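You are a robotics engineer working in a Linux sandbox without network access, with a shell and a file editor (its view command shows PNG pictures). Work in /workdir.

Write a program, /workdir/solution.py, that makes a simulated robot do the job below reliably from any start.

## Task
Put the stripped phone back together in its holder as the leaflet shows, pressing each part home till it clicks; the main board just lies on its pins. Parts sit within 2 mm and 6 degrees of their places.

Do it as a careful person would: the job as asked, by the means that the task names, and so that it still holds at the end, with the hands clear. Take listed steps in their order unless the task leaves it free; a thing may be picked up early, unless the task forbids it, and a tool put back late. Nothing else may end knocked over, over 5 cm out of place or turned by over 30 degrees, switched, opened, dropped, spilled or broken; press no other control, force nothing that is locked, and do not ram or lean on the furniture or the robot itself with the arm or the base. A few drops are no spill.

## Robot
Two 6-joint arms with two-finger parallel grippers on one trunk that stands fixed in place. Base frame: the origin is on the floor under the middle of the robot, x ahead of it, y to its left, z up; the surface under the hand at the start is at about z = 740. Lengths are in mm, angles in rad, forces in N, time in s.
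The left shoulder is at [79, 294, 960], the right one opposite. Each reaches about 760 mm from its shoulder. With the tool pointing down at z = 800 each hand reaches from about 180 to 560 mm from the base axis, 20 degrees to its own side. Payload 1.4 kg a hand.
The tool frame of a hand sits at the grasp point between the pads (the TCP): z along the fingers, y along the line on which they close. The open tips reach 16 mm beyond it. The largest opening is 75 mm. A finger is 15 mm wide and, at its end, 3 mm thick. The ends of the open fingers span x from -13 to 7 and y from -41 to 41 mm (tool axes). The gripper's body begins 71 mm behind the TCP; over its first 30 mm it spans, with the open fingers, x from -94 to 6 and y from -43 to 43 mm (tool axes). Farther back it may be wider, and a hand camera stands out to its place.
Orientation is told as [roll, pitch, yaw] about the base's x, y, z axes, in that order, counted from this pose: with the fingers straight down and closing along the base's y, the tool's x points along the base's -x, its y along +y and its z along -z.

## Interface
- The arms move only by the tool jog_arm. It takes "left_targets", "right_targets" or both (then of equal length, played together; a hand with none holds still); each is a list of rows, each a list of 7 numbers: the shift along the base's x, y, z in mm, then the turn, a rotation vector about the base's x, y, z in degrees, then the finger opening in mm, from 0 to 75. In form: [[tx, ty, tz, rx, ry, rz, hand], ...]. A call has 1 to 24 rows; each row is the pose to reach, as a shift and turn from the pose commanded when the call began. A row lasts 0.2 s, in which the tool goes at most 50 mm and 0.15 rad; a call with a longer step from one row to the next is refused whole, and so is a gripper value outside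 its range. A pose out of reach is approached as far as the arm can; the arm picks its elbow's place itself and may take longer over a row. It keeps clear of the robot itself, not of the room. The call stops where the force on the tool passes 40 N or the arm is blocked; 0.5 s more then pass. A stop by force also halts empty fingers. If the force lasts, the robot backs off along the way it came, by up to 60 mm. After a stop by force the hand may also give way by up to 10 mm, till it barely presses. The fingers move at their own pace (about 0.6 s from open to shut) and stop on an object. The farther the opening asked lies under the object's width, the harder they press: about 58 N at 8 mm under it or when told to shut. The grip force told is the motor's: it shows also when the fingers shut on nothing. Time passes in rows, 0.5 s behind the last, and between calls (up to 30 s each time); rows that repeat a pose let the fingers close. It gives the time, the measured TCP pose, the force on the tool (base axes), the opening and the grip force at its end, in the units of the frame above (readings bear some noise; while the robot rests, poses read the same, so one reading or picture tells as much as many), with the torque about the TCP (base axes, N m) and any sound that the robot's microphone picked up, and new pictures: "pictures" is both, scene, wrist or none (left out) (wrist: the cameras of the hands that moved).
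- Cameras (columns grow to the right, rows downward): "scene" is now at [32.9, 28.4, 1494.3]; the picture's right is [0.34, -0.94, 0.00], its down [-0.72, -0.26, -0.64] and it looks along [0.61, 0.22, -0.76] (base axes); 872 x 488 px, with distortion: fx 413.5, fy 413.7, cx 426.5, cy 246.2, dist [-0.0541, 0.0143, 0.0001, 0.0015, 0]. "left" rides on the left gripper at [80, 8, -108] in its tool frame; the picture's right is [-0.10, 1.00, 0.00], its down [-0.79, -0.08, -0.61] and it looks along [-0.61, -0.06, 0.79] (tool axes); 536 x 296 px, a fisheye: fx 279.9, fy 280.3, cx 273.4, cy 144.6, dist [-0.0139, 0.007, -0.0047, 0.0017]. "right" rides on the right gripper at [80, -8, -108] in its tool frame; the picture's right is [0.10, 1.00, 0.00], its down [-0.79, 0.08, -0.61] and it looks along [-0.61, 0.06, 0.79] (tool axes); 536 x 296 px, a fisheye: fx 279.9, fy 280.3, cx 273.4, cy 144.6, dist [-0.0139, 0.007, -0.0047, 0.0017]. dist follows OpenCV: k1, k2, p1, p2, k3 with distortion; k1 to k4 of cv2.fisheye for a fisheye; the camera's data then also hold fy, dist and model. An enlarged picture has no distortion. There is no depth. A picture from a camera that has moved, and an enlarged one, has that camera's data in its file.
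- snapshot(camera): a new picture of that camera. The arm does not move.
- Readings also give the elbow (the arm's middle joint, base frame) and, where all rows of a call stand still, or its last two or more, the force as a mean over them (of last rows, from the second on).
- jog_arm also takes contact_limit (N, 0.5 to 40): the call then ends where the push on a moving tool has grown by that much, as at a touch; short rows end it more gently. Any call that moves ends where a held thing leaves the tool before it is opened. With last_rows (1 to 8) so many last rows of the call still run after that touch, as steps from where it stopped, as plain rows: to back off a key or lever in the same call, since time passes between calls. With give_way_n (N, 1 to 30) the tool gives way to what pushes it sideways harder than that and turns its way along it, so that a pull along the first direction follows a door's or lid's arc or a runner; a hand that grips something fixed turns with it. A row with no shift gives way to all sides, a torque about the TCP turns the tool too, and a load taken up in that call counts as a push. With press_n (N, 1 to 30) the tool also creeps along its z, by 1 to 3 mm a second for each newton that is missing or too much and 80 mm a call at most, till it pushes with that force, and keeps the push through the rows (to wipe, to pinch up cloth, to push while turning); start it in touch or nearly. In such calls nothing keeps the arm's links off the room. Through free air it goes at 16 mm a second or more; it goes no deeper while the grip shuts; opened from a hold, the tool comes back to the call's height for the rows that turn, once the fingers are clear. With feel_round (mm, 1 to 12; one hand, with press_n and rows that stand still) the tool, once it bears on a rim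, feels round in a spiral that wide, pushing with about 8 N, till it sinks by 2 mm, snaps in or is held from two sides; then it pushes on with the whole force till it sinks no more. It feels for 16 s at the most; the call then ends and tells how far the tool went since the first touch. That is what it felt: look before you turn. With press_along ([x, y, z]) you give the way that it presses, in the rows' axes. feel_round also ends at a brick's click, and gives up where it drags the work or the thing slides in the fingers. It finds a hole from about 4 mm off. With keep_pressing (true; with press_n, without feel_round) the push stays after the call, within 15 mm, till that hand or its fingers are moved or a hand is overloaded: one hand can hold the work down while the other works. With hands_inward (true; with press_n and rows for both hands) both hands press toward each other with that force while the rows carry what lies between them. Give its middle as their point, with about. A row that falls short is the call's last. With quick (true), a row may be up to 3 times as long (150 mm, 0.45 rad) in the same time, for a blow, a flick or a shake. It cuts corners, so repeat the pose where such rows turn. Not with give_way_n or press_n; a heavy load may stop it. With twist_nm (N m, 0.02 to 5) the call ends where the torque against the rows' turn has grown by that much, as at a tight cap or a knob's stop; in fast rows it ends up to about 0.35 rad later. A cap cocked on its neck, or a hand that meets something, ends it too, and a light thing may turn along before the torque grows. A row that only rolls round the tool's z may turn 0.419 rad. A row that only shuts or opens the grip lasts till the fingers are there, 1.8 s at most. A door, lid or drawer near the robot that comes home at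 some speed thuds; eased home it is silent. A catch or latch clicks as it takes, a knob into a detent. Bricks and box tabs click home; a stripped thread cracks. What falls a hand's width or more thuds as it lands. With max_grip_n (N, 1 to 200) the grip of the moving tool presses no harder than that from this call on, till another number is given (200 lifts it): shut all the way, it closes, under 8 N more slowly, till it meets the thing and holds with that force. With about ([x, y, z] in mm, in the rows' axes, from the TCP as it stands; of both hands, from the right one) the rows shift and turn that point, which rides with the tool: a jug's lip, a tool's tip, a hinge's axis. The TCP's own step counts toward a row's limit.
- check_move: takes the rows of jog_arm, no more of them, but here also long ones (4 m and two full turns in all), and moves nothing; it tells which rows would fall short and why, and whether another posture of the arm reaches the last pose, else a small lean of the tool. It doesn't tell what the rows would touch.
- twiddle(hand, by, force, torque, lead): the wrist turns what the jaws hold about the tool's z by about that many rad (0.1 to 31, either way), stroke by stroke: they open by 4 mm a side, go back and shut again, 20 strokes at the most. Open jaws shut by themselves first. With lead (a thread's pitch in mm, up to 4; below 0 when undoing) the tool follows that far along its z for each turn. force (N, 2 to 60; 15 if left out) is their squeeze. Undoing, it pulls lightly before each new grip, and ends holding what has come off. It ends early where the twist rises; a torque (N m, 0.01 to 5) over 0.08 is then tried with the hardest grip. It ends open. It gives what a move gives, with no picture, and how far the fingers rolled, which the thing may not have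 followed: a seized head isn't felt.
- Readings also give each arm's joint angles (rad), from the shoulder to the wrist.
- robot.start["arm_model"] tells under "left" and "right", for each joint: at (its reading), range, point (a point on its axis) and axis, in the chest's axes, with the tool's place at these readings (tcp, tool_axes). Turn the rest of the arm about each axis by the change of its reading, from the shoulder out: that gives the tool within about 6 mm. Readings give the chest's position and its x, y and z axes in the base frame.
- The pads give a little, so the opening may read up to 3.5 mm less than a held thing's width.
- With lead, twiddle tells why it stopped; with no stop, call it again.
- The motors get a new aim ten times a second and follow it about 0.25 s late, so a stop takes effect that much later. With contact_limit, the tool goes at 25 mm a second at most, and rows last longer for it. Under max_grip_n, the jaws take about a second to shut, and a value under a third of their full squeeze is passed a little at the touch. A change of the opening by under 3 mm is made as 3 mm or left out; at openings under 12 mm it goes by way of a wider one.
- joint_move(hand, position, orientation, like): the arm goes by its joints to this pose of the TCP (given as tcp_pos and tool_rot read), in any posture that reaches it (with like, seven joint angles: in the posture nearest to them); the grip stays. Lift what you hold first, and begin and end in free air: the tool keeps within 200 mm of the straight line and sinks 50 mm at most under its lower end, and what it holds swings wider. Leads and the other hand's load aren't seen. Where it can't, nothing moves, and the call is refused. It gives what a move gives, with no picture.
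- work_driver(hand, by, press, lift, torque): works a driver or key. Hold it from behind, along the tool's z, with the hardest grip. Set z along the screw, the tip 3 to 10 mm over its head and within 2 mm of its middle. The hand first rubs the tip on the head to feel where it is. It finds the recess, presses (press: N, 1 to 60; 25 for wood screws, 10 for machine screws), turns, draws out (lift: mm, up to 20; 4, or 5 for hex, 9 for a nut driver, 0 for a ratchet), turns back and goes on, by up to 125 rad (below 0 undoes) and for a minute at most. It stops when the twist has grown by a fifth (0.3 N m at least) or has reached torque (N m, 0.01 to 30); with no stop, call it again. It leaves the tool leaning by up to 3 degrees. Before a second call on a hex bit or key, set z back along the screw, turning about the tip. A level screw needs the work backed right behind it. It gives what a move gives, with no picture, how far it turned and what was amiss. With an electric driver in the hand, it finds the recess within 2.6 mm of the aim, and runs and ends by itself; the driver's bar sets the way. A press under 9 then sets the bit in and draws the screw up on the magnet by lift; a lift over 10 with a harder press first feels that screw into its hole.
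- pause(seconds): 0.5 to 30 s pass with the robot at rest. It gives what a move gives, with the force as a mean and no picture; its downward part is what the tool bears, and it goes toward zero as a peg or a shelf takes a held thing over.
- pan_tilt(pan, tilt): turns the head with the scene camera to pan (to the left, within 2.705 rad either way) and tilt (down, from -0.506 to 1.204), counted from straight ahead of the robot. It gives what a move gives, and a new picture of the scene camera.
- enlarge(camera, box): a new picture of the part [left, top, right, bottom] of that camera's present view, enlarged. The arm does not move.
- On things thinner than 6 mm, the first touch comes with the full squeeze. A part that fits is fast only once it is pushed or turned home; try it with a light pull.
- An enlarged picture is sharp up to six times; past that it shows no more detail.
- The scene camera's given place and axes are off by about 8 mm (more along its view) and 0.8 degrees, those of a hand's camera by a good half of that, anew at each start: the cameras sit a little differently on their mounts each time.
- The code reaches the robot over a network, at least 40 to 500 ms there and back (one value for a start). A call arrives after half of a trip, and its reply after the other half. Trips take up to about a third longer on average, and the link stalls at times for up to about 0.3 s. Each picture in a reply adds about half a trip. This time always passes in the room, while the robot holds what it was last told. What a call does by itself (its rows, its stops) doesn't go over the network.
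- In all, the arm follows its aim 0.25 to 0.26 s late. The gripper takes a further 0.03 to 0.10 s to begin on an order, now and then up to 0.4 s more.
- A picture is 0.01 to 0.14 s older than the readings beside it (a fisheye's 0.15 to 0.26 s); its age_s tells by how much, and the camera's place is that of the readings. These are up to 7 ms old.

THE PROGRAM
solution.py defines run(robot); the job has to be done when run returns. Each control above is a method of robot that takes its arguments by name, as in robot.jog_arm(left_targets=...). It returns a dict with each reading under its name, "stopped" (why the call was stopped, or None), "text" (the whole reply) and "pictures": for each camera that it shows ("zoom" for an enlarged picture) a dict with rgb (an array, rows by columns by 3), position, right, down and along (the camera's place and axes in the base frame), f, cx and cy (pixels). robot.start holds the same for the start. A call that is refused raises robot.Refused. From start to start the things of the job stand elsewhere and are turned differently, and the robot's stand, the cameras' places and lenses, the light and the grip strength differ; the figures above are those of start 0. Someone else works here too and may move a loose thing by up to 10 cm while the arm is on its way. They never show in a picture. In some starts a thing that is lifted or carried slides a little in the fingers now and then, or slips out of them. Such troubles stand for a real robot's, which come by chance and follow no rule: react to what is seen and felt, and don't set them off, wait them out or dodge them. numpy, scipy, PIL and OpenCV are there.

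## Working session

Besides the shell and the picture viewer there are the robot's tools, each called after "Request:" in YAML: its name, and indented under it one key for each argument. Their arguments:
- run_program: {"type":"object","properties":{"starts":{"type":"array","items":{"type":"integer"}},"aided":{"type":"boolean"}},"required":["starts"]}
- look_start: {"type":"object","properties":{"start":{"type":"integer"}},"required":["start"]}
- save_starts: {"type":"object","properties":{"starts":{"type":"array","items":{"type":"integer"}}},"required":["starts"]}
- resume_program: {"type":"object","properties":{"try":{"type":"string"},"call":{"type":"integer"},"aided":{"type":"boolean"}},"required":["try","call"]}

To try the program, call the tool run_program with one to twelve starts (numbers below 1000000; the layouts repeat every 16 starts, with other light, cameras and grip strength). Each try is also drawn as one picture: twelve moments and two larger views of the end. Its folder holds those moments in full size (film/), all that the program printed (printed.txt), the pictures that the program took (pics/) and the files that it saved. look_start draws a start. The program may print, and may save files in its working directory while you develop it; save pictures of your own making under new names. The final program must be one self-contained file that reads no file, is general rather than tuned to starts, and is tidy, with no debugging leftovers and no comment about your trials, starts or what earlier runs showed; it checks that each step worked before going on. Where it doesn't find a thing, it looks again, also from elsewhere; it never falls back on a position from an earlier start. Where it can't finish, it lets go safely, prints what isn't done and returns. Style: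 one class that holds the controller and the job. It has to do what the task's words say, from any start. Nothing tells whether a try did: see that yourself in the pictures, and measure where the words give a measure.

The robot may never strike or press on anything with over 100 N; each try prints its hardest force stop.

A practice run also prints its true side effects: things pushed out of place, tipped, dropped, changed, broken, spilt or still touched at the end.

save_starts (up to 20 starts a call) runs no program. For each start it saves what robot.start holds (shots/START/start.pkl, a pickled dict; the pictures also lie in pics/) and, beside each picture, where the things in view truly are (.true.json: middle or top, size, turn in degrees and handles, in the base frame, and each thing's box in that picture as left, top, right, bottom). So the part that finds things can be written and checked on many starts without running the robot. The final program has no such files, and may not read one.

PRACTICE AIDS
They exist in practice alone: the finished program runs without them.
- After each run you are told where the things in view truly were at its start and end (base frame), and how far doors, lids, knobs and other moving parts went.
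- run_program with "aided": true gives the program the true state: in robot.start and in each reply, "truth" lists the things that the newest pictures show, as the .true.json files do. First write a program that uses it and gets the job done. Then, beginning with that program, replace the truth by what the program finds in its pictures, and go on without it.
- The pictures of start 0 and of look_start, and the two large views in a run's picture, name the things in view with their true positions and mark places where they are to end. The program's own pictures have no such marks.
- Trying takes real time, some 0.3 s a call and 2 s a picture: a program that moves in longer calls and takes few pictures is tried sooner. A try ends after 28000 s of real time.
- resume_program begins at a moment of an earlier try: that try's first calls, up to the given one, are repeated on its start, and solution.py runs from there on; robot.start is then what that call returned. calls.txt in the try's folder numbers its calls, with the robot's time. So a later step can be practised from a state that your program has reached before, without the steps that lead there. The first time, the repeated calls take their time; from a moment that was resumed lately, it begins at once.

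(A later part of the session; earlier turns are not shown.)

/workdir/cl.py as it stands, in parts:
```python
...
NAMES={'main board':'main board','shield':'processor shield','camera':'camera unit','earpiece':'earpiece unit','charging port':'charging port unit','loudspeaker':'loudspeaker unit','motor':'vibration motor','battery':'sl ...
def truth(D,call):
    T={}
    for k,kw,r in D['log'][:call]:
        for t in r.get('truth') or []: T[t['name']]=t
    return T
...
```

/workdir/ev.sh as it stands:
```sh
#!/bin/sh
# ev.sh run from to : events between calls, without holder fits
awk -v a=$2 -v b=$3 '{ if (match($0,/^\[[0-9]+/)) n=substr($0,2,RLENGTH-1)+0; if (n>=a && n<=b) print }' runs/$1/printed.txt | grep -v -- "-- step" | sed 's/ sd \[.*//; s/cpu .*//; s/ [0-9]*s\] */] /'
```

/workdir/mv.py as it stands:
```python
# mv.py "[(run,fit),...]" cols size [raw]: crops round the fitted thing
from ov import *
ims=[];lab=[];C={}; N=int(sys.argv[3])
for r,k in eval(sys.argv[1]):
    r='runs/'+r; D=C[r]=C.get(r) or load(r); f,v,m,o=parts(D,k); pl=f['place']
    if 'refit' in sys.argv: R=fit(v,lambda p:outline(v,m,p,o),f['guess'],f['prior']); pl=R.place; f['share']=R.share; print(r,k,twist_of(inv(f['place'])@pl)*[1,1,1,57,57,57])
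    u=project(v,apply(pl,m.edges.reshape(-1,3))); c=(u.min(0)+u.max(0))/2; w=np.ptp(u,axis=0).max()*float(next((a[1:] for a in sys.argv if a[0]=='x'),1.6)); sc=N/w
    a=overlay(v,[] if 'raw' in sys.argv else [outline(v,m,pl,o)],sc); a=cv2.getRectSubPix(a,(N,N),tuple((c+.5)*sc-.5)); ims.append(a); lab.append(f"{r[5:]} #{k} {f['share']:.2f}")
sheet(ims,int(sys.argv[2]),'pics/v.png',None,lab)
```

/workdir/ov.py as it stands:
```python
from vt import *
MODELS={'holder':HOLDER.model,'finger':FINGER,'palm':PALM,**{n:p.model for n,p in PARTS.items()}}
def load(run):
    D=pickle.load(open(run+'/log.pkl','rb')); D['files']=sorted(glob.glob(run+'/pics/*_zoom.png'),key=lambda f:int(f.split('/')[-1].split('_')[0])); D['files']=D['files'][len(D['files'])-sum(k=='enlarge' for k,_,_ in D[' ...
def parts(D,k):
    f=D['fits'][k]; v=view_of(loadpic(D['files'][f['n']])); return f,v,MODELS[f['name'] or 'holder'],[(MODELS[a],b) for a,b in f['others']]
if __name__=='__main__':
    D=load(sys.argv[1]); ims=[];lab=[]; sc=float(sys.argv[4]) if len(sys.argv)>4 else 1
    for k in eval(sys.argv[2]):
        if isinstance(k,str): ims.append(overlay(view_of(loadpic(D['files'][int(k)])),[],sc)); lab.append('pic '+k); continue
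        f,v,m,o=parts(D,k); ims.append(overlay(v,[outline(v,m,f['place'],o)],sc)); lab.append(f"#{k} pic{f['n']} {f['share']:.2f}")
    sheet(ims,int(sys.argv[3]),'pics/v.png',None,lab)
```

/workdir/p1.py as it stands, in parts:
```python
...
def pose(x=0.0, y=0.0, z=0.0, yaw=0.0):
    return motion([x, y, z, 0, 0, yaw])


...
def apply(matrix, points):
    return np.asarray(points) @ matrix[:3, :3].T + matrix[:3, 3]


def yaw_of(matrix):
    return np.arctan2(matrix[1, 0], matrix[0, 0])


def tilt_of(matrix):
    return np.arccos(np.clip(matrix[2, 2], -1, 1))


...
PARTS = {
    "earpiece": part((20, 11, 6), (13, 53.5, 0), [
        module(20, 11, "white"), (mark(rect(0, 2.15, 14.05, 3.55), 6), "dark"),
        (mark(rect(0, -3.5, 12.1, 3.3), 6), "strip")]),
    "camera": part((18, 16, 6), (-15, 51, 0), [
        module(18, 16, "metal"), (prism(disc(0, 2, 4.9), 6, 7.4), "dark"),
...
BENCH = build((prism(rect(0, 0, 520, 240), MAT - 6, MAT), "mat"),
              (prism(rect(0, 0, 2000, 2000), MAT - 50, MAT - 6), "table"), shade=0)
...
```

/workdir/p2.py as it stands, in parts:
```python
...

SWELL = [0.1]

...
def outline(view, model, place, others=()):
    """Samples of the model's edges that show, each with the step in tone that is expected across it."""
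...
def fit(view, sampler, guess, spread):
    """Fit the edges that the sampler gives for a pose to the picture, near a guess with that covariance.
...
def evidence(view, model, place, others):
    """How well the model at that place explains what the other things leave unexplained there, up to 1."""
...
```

```bash
cd /workdir && python3 - <<'E'
import pickle
D=pickle.load(open('runs/022_start4/log.pkl','rb'))
for i in range(545,555):
    k,kw,r=D['log'][i-1]
    print(i,k,str(kw)[:160],r.get('heard'),r.get('left_opening'),r.get('right_opening'),r.get('left_contact_force'),r.get('right_contact_force'))
    if r.get('truth'): print('    ',[(t['name'][:8],t['centre'],t.get('tilt')) for t in r['truth']])
E
./ev.sh 022_start4 470 600 | grep -v "fit#" | cut -c1-170; tail -20 runs/022_start4/printed.txt | cut -c1-200
```

```text
545 jog_arm {'left_targets': [[-4.119494013593567, -4.267168694031568, 4.137658432629905, -2.0113403269249828, 0.0862282840706007, -2.012244201150835, 0.0], [0.005604832454 None 21.1 3.4 [-3.7, 0.8, -0.1] [-0.7, -0.2, -0.3]
     [('main boa', [559.0, -27.0, 790.0], 5), ('processo', [536.0, 80.0, 756.0], 0), ('camera u', [582.0, -10.0, 781.0], 0), ('earpiece', [584.0, -38.0, 780.0], 0), ('charging', [479.0, -25.0, 780.0], 0), ('loudspea', [480.0, -43.0, 780.0], 0), ('vibratio', [479.0, -8.0, 780.0], 0), ('slim bat', [561.0, -210.0, 757.0], 0), ('back cov', [579.0, 165.0, 751.0], 0), ('clamped ', [531.0, -25.0, 765.0], 0), ('beige jo', [531.0, -25.0, 748.0], 0), ('rugged p', [805.0, -93.0, 873.0], 0)]
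546 jog_arm {'left_targets': [[-2.1851274563160814, 0.9219629871636243, -7.159023366303813, 0.22019460294519483, 0.5836356191041191, -0.23211117469858042, 0.0], [-4.1495331 None 21.1 3.4 [2.1, 0.3, 5.3] [0.8, 1.0, 0.0]
     [('main boa', [559.0, -25.0, 783.0], 6), ('processo', [536.0, 80.0, 756.0], 0), ('camera u', [582.0, -10.0, 781.0], 0), ('earpiece', [584.0, -38.0, 780.0], 0), ('charging', [479.0, -25.0, 780.0], 0), ('loudspea', [480.0, -43.0, 780.0], 0), ('vibratio', [479.0, -8.0, 780.0], 0), ('slim bat', [561.0, -210.0, 757.0], 0), ('back cov', [579.0, 165.0, 751.0], 0), ('clamped ', [531.0, -25.0, 765.0], 0), ('beige jo', [531.0, -25.0, 748.0], 0), ('rugged p', [805.0, -93.0, 873.0], 0)]
547 jog_arm {'left_targets': [[8.052509023759171, -5.370134043374435, 28.011869908289782, -2.321810706374257, -2.11862484747668, -0.04220848104608325, 0.0]]} None 21.1 3.4 [4.9, -1.7, 0.6] [0.2, 0.1, 0.0]
     [('main boa', [559.0, -25.0, 783.0], 6), ('processo', [536.0, 80.0, 756.0], 0), ('camera u', [582.0, -10.0, 781.0], 0), ('earpiece', [584.0, -38.0, 780.0], 0), ('charging', [479.0, -25.0, 780.0], 0), ('loudspea', [480.0, -43.0, 780.0], 0), ('vibratio', [479.0, -8.0, 780.0], 0), ('slim bat', [561.0, -210.0, 757.0], 0), ('back cov', [579.0, 165.0, 751.0], 0), ('clamped ', [531.0, -25.0, 765.0], 0), ('beige jo', [531.0, -25.0, 748.0], 0), ('rugged p', [805.0, -93.0, 873.0], 0)]
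548 enlarge {'camera': 'left', 'box': [205, 62, 352, 209]} None None None None None
     [('main boa', [559.0, -25.0, 783.0], 6), ('processo', [536.0, 80.0, 756.0], 0), ('camera u', [582.0, -10.0, 781.0], 0), ('earpiece', [584.0, -38.0, 780.0], 0), ('charging', [479.0, -25.0, 780.0], 0), ('loudspea', [480.0, -43.0, 780.0], 0), ('vibratio', [479.0, -8.0, 780.0], 0), ('slim bat', [561.0, -210.0, 757.0], 0), ('back cov', [579.0, 165.0, 751.0], 0), ('clamped ', [531.0, -25.0, 765.0], 0), ('beige jo', [531.0, -25.0, 748.0], 0), ('rugged p', [805.0, -93.0, 873.0], 0)]
549 jog_arm {'left_targets': [[0.0, 0.0, 0.0, -3.0329400714619885e-16, -7.202052452458719e-16, 1.5554586821599184e-16, 26.1], [0.0, 0.0, 0.0, -3.0329400714619885e-16, -7.20 pop 21.8 3.4 [3.6, -0.1, 0.5] [-0.4, -0.4, -0.4]
     [('main boa', [559.0, -25.0, 783.0], 7), ('processo', [536.0, 80.0, 756.0], 0), ('camera u', [582.0, -10.0, 781.0], 1), ('earpiece', [584.0, -38.0, 780.0], 0), ('charging', [479.0, -25.0, 780.0], 0), ('loudspea', [480.0, -43.0, 780.0], 0), ('vibratio', [479.0, -8.0, 780.0], 0), ('slim bat', [561.0, -210.0, 757.0], 0), ('back cov', [579.0, 165.0, 751.0], 0), ('clamped ', [531.0, -25.0, 765.0], 0), ('beige jo', [531.0, -25.0, 748.0], 0), ('rugged p', [805.0, -93.0, 873.0], 0)]
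550 jog_arm {'left_targets': [[6.292260678307684, -2.2907915822533482, 22.87741976182417, -0.9021488391949708, -2.249260385416666, -0.08906126266074557, 26.1], [9.990244997 None 22.1 3.4 [6.9, -2.2, -3.4] [-0.1, 0.1, -0.5]
     [('main boa', [559.0, -25.0, 783.0], 8), ('processo', [536.0, 80.0, 756.0], 0), ('camera u', [582.0, -10.0, 781.0], 1), ('earpiece', [584.0, -38.0, 780.0], 0), ('charging', [479.0, -25.0, 780.0], 0), ('loudspea', [480.0, -43.0, 780.0], 0), ('vibratio', [479.0, -8.0, 780.0], 0), ('slim bat', [561.0, -210.0, 757.0], 0), ('back cov', [579.0, 165.0, 751.0], 0), ('clamped ', [531.0, -25.0, 765.0], 0), ('beige jo', [531.0, -25.0, 748.0], 0), ('rugged p', [805.0, -93.0, 873.0], 0)]
551 jog_arm {'left_targets': [[2.443882448292811, 0.07607903874065869, 8.50795316789197, 0.00794523272769813, -1.0330042338232794, 0.09637833928492617, 26.1], [5.9031750702 None 22.1 3.4 [-8.0, 1.7, -5.0] [0.5, 0.3, -0.3]
     [('main boa', [559.0, -25.0, 783.0], 8), ('processo', [536.0, 80.0, 756.0], 0), ('camera u', [582.0, -10.0, 781.0], 2), ('earpiece', [584.0, -38.0, 780.0], 0), ('charging', [479.0, -25.0, 780.0], 0), ('loudspea', [480.0, -43.0, 780.0], 0), ('vibratio', [479.0, -8.0, 780.0], 0), ('slim bat', [561.0, -210.0, 757.0], 0), ('back cov', [579.0, 165.0, 751.0], 0), ('clamped ', [531.0, -25.0, 765.0], 0), ('beige jo', [531.0, -25.0, 748.0], 0), ('rugged p', [805.0, -93.0, 873.0], 0)]
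552 jog_arm {'left_targets': [[2.535238750101371, 0.4454496515930373, 8.605704551721828, 0.30972429410961927, -1.0295239967853365, 0.1782014343843741, 26.1], [5.75232140209 None 22.3 3.4 [-2.5, -1.5, -6.9] [0.0, 0.0, -0.5]
     [('main boa', [559.0, -25.0, 783.0], 9), ('processo', [536.0, 80.0, 756.0], 0), ('camera u', [582.0, -10.0, 782.0], 6), ('earpiece', [584.0, -38.0, 780.0], 0), ('charging', [479.0, -25.0, 780.0], 0), ('loudspea', [480.0, -43.0, 780.0], 0), ('vibratio', [479.0, -8.0, 780.0], 0), ('slim bat', [561.0, -210.0, 757.0], 0), ('back cov', [579.0, 165.0, 751.0], 0), ('clamped ', [531.0, -25.0, 765.0], 0), ('beige jo', [531.0, -25.0, 748.0], 0), ('rugged p', [805.0, -93.0, 873.0], 0)]
553 jog_arm {'left_targets': [[-8.072314953916816, 3.5694398596083943, -35.99144811129008, 2.839694755768866, 2.4656026802916258, -0.1557448567471145, 26.1]]} None 22.3 3.4 [6.1, -1.6, 0.8] [0.5, 0.3, -0.2]
     [('main boa', [559.0, -25.0, 783.0], 9), ('processo', [536.0, 80.0, 756.0], 0), ('camera u', [582.0, -10.0, 782.0], 6), ('earpiece', [584.0, -38.0, 780.0], 0), ('charging', [479.0, -25.0, 780.0], 0), ('loudspea', [480.0, -43.0, 780.0], 0), ('vibratio', [479.0, -8.0, 780.0], 0), ('slim bat', [561.0, -210.0, 757.0], 0), ('back cov', [579.0, 165.0, 751.0], 0), ('clamped ', [531.0, -25.0, 765.0], 0), ('beige jo', [531.0, -25.0, 748.0], 0), ('rugged p', [805.0, -93.0, 873.0], 0)]
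554 enlarge {'camera': 'left', 'box': [210, 58, 355, 203]} None None None None None
     [('main boa', [559.0, -25.0, 783.0], 9), ('processo', [536.0, 80.0, 756.0], 0), ('camera u', [582.0, -10.0, 782.0], 6), ('earpiece', [584.0, -38.0, 780.0], 0), ('charging', [479.0, -25.0, 780.0], 0), ('loudspea', [480.0, -43.0, 780.0], 0), ('vibratio', [479.0, -8.0, 780.0], 0), ('slim bat', [561.0, -210.0, 757.0], 0), ('back cov', [579.0, 165.0, 751.0], 0), ('clamped ', [531.0, -25.0, 765.0], 0), ('beige jo', [531.0, -25.0, 748.0], 0), ('rugged p', [805.0, -93.0, 873.0], 0)]
[476] lined 28 [0.8 1.3 3.6 5.4 -1.8 0.3]
[477] down [1.7 -1.2 2.9 4.4 -2.9 0.0] [-10.5, 4.5, 6.4]
[479] seen [2.1 -0.4 5.1 4.9 -1.4 0.2] (true [558.0, -27.0, 786.0] -90.00 5 [783.0, 790.0])
With the main board: the holder is not where it was.
[488] lined 2 [2.0 3.0 5.9 1.1 -0.2 0.7]
[489] down [0.9 -0.5 -1.0 0.2 -0.1 0.7] [-1.9, 0.6, 5.3]
[491] PLAN main board left 90 -30 0.13 from [-179.7 -69.4 -22.6 0.0 0.0 13.5] to [0.0 28.0 2.4 0.0 0.0 0.0] 
[494] lined 0 [6.1 -2.7 16.3 -0.8 -2.3 -2.1]
[498] lined 4 [-0.1 0.1 -0.1 2.6 0.0 -0.3]
[501] gripped [(21.6, 7.1), (21.1, 20.9)] [-0.1 0.2 -0.1 2.6 0.0 -0.3]
[508] seen [1.9 6.4 34.8 -5.8 -1.0 -0.2] (true [564.0, -28.0, 816.0] -90.00 5 [813.0, 819.0])
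[515] lined 7 [0.7 2.0 6.4 -5.6 -0.3 -0.6]
[517] seen [0.3 2.5 10.7 -6.0 0.2 -0.5] (true [561.0, -25.0, 792.0] -90.00 5 [789.0, 795.0])
[545] lined 28 [0.3 1.2 4.1 -5.6 0.9 -0.6]
[546] down [1.4 -1.4 0.3 -6.9 0.0 -0.7] [2.1, 0.3, 5.3]
[548] seen [0.2 0.1 1.7 -7.0 0.2 -0.5] (true [559.0, -25.0, 783.0] -90.00 6 [780.0, 786.0])
[549] HEARD pop
[554] INSPECTED [0.2 0.3 1.6 -9.2 0.9 -0.1] (0.46 3.68) (true [559.0, -25.0, 783.0] -90.00 9 [779.0, 787.0])
Given up: the main board does not go home. Not fitted: main board, shield, battery, back cover.
calls 555 zooms 69 sim 889.8 real 1651 
[504 821s]     fit#98 H 0.60 254 [-0.8 -0.1 -0.1 -0.0 0.0 -0.0] sd [0.03 0.03 0.17]
[504 821s]     fit#99 main board WIDE 0.99 182 [-1.5 -0.1 0.9 -7.8 0.0 -0.1] sd [0.04 0.04 0.21]
[508 826s]     fit#100 main board WIDE 0.92 177 [-1.5 -0.2 0.9 -8.0 0.5 -0.1] sd [0.04 0.05 0.24]
[508 826s]   seen [1.9 6.4 34.8 -5.8 -1.0 -0.2] (true [564.0, -28.0, 816.0] -90.00 5 [813.0, 819.0])
[515 834s]   lined 7 [0.7 2.0 6.4 -5.6 -0.3 -0.6]
[517 836s]     fit#101 H 0.60 276 [0.5 -0.6 0.1 -0.1 -0.0 0.0] sd [0.03 0.03 0.15]
[517 836s]     fit#102 H 0.61 279 [0.5 -0.6 0.1 -0.1 -0.0 0.0] sd [0.03 0.03 0.15]
[517 836s]     fit#103 main board 0.91 164 [0.0 -0.0 0.0 -0.5 0.5 0.1] sd [0.05 0.05 0.25]
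[517 836s]   seen [0.3 2.5 10.7 -6.0 0.2 -0.5] (true [561.0, -25.0, 792.0] -90.00 5 [789.0, 795.0])
[545 868s]   lined 28 [0.3 1.2 4.1 -5.6 0.9 -0.6]
[546 871s]   down [1.4 -1.4 0.3 -6.9 0.0 -0.7] [2.1, 0.3, 5.3]
[548 872s]     fit#104 H 0.65 344 [0.8 -0.7 -0.4 0.0 0.0 -0.1] sd [0.03 0.03 0.15]
[548 872s]     fit#105 main board 0.90 156 [0.0 -0.0 0.0 -0.1 0.2 0.0] sd [0.04 0.05 0.24]
[548 872s]   seen [0.2 0.1 1.7 -7.0 0.2 -0.5] (true [559.0, -25.0, 783.0] -90.00 6 [780.0, 786.0])
[549 878s] HEARD pop
[554 884s]     fit#106 H 0.60 354 [-1.1 1.0 0.5 -0.0 0.2 0.0] sd [0.03 0.03 0.14]
[554 884s]     fit#107 main board 0.83 183 [-0.0 0.2 0.6 -9.2 0.8 0.5] sd [0.06 0.08 0.28]
[554 884s]   INSPECTED [0.2 0.3 1.6 -9.2 0.9 -0.1] (0.46 3.68) (true [559.0, -25.0, 783.0] -90.00 9 [779.0, 787.0])
Given up: the main board does not go home. Not fitted: main board, shield, battery, back cover.
calls 555 zooms 69 sim 889.8 real 1651 cpu 64
```

```bash
cd /workdir && sed -i 's/SWELL = \[0.1\]/SWELL = [0.07]/' p2.py && cat > sp.py <<'E'
# spot fits: share and evidence, labelled by truth
from ov import *
from cl import NAMES,truth
for run in sorted(sum((glob.glob('runs/'+p) for p in sys.argv[1:]),[])):
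    D=load(run); out=[]
    for k,f in enumerate(D['fits']):
        if not f['name'] or any(g['n']==f['n'] and not g['name'] for g in D['fits']): continue
        if f['prior'][0,0]<1: continue
        f,v,m,o=parts(D,k); H=[p for a,p in f['others'] if a=='holder'][0]
        r=fit(v,lambda p:outline(v,m,p,o),f['guess'],f['prior']); q=inv(H)@r.place
        t=truth(D,f['call']).get(NAMES[f['name']]); T=truth(D,f['call']); fr=[x for n,x in T.items() if 'clamped' in n][0]
        F=pose(fr['centre'][0]-.5,fr['centre'][1],776.5,np.radians(fr['yaw'])); c=apply(F@q,[0,0,PARTS[f['name']].size[2]/2]); d=norm(c-t['centre'])
        dy=(np.degrees(yaw_of(F@q))-t['yaw']+180)%360-180
        if f['name']=='motor': dy=0
        if f['name']=='shield': dy=(dy+90)%180-90
        ok=d<6 and abs(dy)<15 and abs(np.degrees(tilt_of(q))-t['tilt'])<12
        e=evidence(v,m,r.place,o+[(BENCH,H)])
        print(run[5:],k,f['name'].split()[-1],'OK' if ok else 'FALSE',f"{r.share:.2f} {r.count} e={e:.2f} d={d:.0f} dy={dy:.0f} tilt {np.degrees(tilt_of(q)):.0f}/{t['tilt']} z {q[2,3]:.0f}",flush=True)
E
(python3 sp.py '024_start1*' '024_start2[04]' '022_start1*' > /tmp/a.txt &  python3 sp.py '024_start2[69]' '024_start3*' '022_start[2348]' > /tmp/b.txt; wait); cat /tmp/a.txt /tmp/b.txt > /tmp/c.txt; python3 - <<'E'
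import collections,numpy as np
A=collections.defaultdict(list)
for l in open('/tmp/c.txt'):
    w=l.split()
    if w[3]=='OK': A[w[2]].append((float(w[4]),float(w[6][2:]),int(w[5])))
for k,a in A.items():
    a=np.array(a); print(k,len(a),'share',np.sort(a[:,0])[:4],np.median(a[:,0]),'ev',np.sort(a[:,1])[:4],np.median(a[:,1]),'count',a[:,2].min())
E
grep FALSE /tmp/c.txt | awk '$5>0.5' | head -70
```

```text
earpiece 17 share [0.97 0.99 0.99 0.99] 1.0 ev [0.23 0.42 0.42 0.44] 0.48 count 86.0
camera 16 share [0.47 0.78 0.83 0.88] 0.9 ev [-0.28  0.03  0.09  0.1 ] 0.17 count 76.0
port 27 share [0.59 0.79 0.83 0.83] 0.99 ev [0.31 0.31 0.33 0.34] 0.52 count 84.0
motor 46 share [0.87 0.87 0.87 0.88] 0.94 ev [0.18 0.2  0.22 0.26] 0.385 count 45.0
loudspeaker 14 share [0.74 0.96 0.98 0.99] 1.0 ev [0.23 0.24 0.49 0.5 ] 0.545 count 128.0
board 16 share [0.85 0.88 0.91 0.92] 0.99 ev [0.21 0.22 0.25 0.27] 0.525 count 148.0
shield 13 share [0.43 0.69 0.83 0.86] 0.94 ev [-0.55 -0.38 -0.28 -0.28] 0.09 count 59.0
battery 6 share [0.89 0.95 0.99 1.  ] 0.995 ev [-0.03  0.53  0.59  0.63] 0.61 count 347.0
cover 7 share [0.85 0.92 0.97 0.97] 0.97 ev [0.72 0.74 0.76 0.76] 0.76 count 258.0
022_start13 38 port FALSE 0.75 123 e=0.52 d=8 dy=0 tilt 15/38 z -33
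022_start13 44 port FALSE 0.97 136 e=0.44 d=7 dy=1 tilt 12/12 z 37
022_start14 107 shield FALSE 0.71 66 e=0.18 d=14 dy=-89 tilt 11/13 z 18
022_start14 111 shield FALSE 0.54 78 e=-0.04 d=182 dy=64 tilt 3/13 z -17
022_start14 115 shield FALSE 0.55 99 e=-0.01 d=175 dy=64 tilt 4/13 z -17
022_start14 119 shield FALSE 0.83 30 e=-0.03 d=30 dy=-79 tilt 17/13 z -3
022_start14 120 shield FALSE 0.52 98 e=-0.32 d=31 dy=-78 tilt 19/13 z -1
022_start14 127 shield FALSE 0.51 116 e=-0.03 d=180 dy=-26 tilt 2/13 z -12
022_start14 138 shield FALSE 0.52 46 e=-0.02 d=33 dy=-83 tilt 13/13 z -3
022_start14 139 shield FALSE 0.70 57 e=-0.18 d=12 dy=-7 tilt 13/13 z 3
022_start14 141 shield FALSE 0.68 107 e=0.05 d=176 dy=72 tilt 11/2 z -11
022_start14 142 shield FALSE 0.59 69 e=0.02 d=180 dy=71 tilt 13/2 z -17
022_start14 145 shield FALSE 0.58 103 e=0.03 d=179 dy=72 tilt 6/2 z -8
022_start14 153 shield FALSE 0.63 105 e=0.00 d=201 dy=75 tilt 15/2 z -12
022_start14 154 shield FALSE 0.83 24 e=-0.00 d=202 dy=-16 tilt 18/2 z -21
022_start14 158 shield FALSE 0.58 76 e=0.12 d=180 dy=71 tilt 12/2 z -16
022_start14 159 shield FALSE 0.63 73 e=0.06 d=199 dy=-17 tilt 10/2 z -17
022_start15 52 motor FALSE 0.55 22 e=-0.05 d=23 dy=0 tilt 8/0 z -35
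022_start15 57 motor FALSE 1.00 100 e=0.00 d=7 dy=0 tilt 2/0 z -37
022_start15 58 motor FALSE 0.96 98 e=0.60 d=7 dy=0 tilt 0/0 z -36
022_start15 60 motor FALSE 0.98 103 e=0.27 d=7 dy=0 tilt 2/0 z -36
022_start15 61 motor FALSE 0.96 100 e=0.37 d=7 dy=0 tilt 1/0 z -35
022_start15 62 motor FALSE 1.00 70 e=0.34 d=7 dy=0 tilt 1/0 z -35
022_start15 63 motor FALSE 0.99 89 e=0.38 d=8 dy=0 tilt 1/0 z -36
022_start15 64 motor FALSE 0.99 104 e=0.40 d=7 dy=0 tilt 1/0 z -36
022_start15 65 motor FALSE 0.96 102 e=0.28 d=9 dy=0 tilt 1/0 z -35
022_start15 66 motor FALSE 0.93 100 e=0.39 d=8 dy=0 tilt 1/0 z -36
022_start15 67 motor FALSE 0.95 100 e=0.26 d=7 dy=0 tilt 1/0 z -35
022_start15 68 motor FALSE 0.96 50 e=0.37 d=7 dy=0 tilt 1/0 z -36
022_start15 70 motor FALSE 0.96 101 e=0.37 d=8 dy=0 tilt 0/0 z -35
022_start15 71 motor FALSE 0.95 101 e=0.28 d=7 dy=0 tilt 1/0 z -35
022_start15 72 motor FALSE 0.81 84 e=0.28 d=8 dy=0 tilt 1/1 z -35
022_start15 73 motor FALSE 0.92 103 e=0.36 d=9 dy=0 tilt 1/0 z -36
024_start17 12 earpiece FALSE 0.54 87 e=-0.32 d=166 dy=173 tilt 12/0 z 5
024_start17 13 earpiece FALSE 0.77 90 e=-0.28 d=160 dy=-11 tilt 1/0 z -2
024_start17 14 earpiece FALSE 0.59 143 e=-0.08 d=159 dy=-11 tilt 1/0 z -4
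024_start17 16 earpiece FALSE 0.52 88 e=-0.27 d=131 dy=-5 tilt 5/0 z -1
024_start17 25 earpiece FALSE 0.67 113 e=-0.09 d=160 dy=-11 tilt 13/0 z -5
024_start17 26 earpiece FALSE 0.57 120 e=0.05 d=160 dy=-7 tilt 18/0 z -2
024_start17 31 earpiece FALSE 0.68 50 e=-0.22 d=160 dy=-15 tilt 2/0 z -3
024_start17 32 earpiece FALSE 0.51 148 e=-0.10 d=161 dy=-13 tilt 2/0 z -1
024_start17 33 earpiece FALSE 0.56 87 e=-0.11 d=166 dy=-20 tilt 5/0 z 3
024_start17 34 earpiece FALSE 0.51 72 e=-0.03 d=151 dy=-15 tilt 2/0 z 0
024_start17 37 earpiece FALSE 0.71 90 e=-0.25 d=163 dy=-7 tilt 3/0 z -0
024_start17 39 earpiece FALSE 0.63 76 e=0.03 d=160 dy=-12 tilt 6/0 z -1
024_start17 43 earpiece FALSE 0.77 110 e=-0.29 d=165 dy=-11 tilt 2/0 z 3
024_start24 16 earpiece FALSE 0.61 87 e=-0.20 d=127 dy=-10 tilt 12/0 z -1
024_start24 17 earpiece FALSE 0.58 76 e=-0.15 d=124 dy=-13 tilt 12/0 z 1
024_start24 20 earpiece FALSE 0.66 82 e=-0.27 d=161 dy=-11 tilt 2/0 z -1
024_start24 23 earpiece FALSE 0.52 108 e=-0.28 d=130 dy=-11 tilt 4/0 z 3
024_start24 25 earpiece FALSE 0.63 90 e=-0.23 d=122 dy=-13 tilt 3/0 z 0
024_start24 29 earpiece FALSE 0.53 49 e=-0.17 d=208 dy=57 tilt 12/0 z -22
024_start24 31 earpiece FALSE 0.51 91 e=-0.33 d=169 dy=174 tilt 8/0 z 8
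024_start24 35 earpiece FALSE 0.53 115 e=-0.15 d=130 dy=-15 tilt 9/0 z 5
024_start24 36 earpiece FALSE 0.55 109 e=-0.15 d=131 dy=-9 tilt 8/0 z 2
024_start24 39 earpiece FALSE 0.51 96 e=-0.48 d=168 dy=171 tilt 4/0 z 4
024_start24 41 earpiece FALSE 0.66 88 e=-0.34 d=159 dy=6 tilt 11/0 z -3
024_start24 43 earpiece FALSE 0.68 79 e=-0.25 d=162 dy=-18 tilt 4/0 z -0
024_start24 44 earpiece FALSE 0.57 138 e=-0.39 d=159 dy=-15 tilt 2/0 z -3
024_start24 47 earpiece FALSE 0.71 82 e=-0.34 d=161 dy=-9 tilt 2/0 z -1
022_start8 91 motor FALSE 0.74 98 e=0.26 d=2 dy=0 tilt 9/180 z 2
022_start8 94 motor FALSE 0.67 100 e=0.22 d=1 dy=0 tilt 1/180 z 1
022_start8 95 motor FALSE 0.64 58 e=0.19 d=1 dy=0 tilt 2/180 z 1
022_start8 99 motor FALSE 0.70 61 e=0.18 d=2 dy=0 tilt 9/180 z -0
022_start8 100 motor FALSE 0.63 99 e=0.24 d=0 dy=0 tilt 1/180 z 1
022_start8 102 motor FALSE 0.65 62 e=0.22 d=2 dy=0 tilt 1/180 z 2
022_start8 109 motor FALSE 0.67 58 e=0.20 d=2 dy=0 tilt 10/180 z -1
022_start8 112 motor FALSE 0.68 53 e=0.22 d=0 dy=0 tilt 1/180 z 0
022_start8 124 motor FALSE 0.68 62 e=0.20 d=2 dy=0 tilt 1/180 z 0
024_start30 16 earpiece FALSE 0.76 83 e=0.35 d=2 dy=1 tilt 2/15 z 2
```

```bash
cd /workdir && grep -E " (shield|camera) OK" /tmp/c.txt | sort -k7,7 | cut -c1-100; python3 mv.py "[$(grep -E " (shield|camera) OK" /tmp/c.txt | grep -E "e=(-|0\.0)" | head -12 | awk '{printf "(\"%s\",%s),",$1,$2}')]" 6 260 raw x1.8
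```

```text
024_start20 65 shield OK 0.94 150 e=-0.07 d=2 dy=-0 tilt 1/0 z -22
024_start30 84 shield OK 0.94 155 e=-0.18 d=2 dy=-0 tilt 0/0 z -22
022_start14 17 camera OK 0.47 138 e=-0.28 d=5 dy=2 tilt 1/0 z -23
022_start3 74 shield OK 0.95 148 e=-0.28 d=2 dy=-0 tilt 0/0 z -22
024_start26 193 shield OK 0.96 153 e=-0.28 d=2 dy=-0 tilt 0/0 z -22
022_start13 113 shield OK 0.96 151 e=-0.38 d=3 dy=-0 tilt 0/0 z -22
022_start2 91 shield OK 0.95 147 e=-0.55 d=1 dy=-0 tilt 0/0 z -22
022_start14 18 camera OK 0.83 76 e=0.03 d=3 dy=-0 tilt 1/0 z -24
022_start14 82 shield OK 0.94 153 e=0.09 d=1 dy=-0 tilt 1/0 z -22
024_start26 16 camera OK 0.88 153 e=0.09 d=3 dy=-0 tilt 1/0 z -24
022_start2 18 camera OK 0.88 152 e=0.10 d=2 dy=0 tilt 1/0 z -23
024_start20 16 camera OK 0.92 154 e=0.13 d=3 dy=0 tilt 1/0 z -24
024_start29 16 camera OK 0.95 154 e=0.13 d=3 dy=0 tilt 1/0 z -24
024_start16 16 camera OK 0.91 156 e=0.14 d=4 dy=-1 tilt 1/0 z -25
022_start14 16 camera OK 0.90 157 e=0.17 d=3 dy=0 tilt 0/0 z -22
022_start8 16 camera OK 0.78 152 e=0.17 d=2 dy=-0 tilt 1/0 z -24
024_start31 196 shield OK 0.43 123 e=0.24 d=4 dy=9 tilt 13/3 z 8
022_start3 17 camera OK 0.90 174 e=0.26 d=3 dy=-0 tilt 1/0 z -23
022_start13 16 camera OK 0.90 154 e=0.31 d=3 dy=0 tilt 1/0 z -24
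022_start4 16 camera OK 0.90 156 e=0.33 d=3 dy=0 tilt 0/0 z -24
024_start30 38 camera OK 0.92 162 e=0.35 d=3 dy=0 tilt 1/0 z -24
024_start30 39 camera OK 0.91 144 e=0.35 d=1 dy=0 tilt 0/0 z -30
024_start31 200 shield OK 0.90 115 e=0.35 d=2 dy=-1 tilt 1/3 z 6
022_start14 106 shield OK 0.69 59 e=0.36 d=1 dy=0 tilt 4/13 z 6
024_start31 178 shield OK 0.86 151 e=0.36 d=1 dy=0 tilt 0/0 z -23
024_start31 199 shield OK 0.83 92 e=0.36 d=1 dy=0 tilt 3/3 z 6
022_start14 104 shield OK 0.90 103 e=0.38 d=1 dy=0 tilt 10/11 z 6
024_start31 16 camera OK 0.95 156 e=0.42 d=3 dy=0 tilt 1/0 z -23
022_start15 16 camera OK 0.92 160 e=0.43 d=3 dy=-0 tilt 1/0 z -24
```

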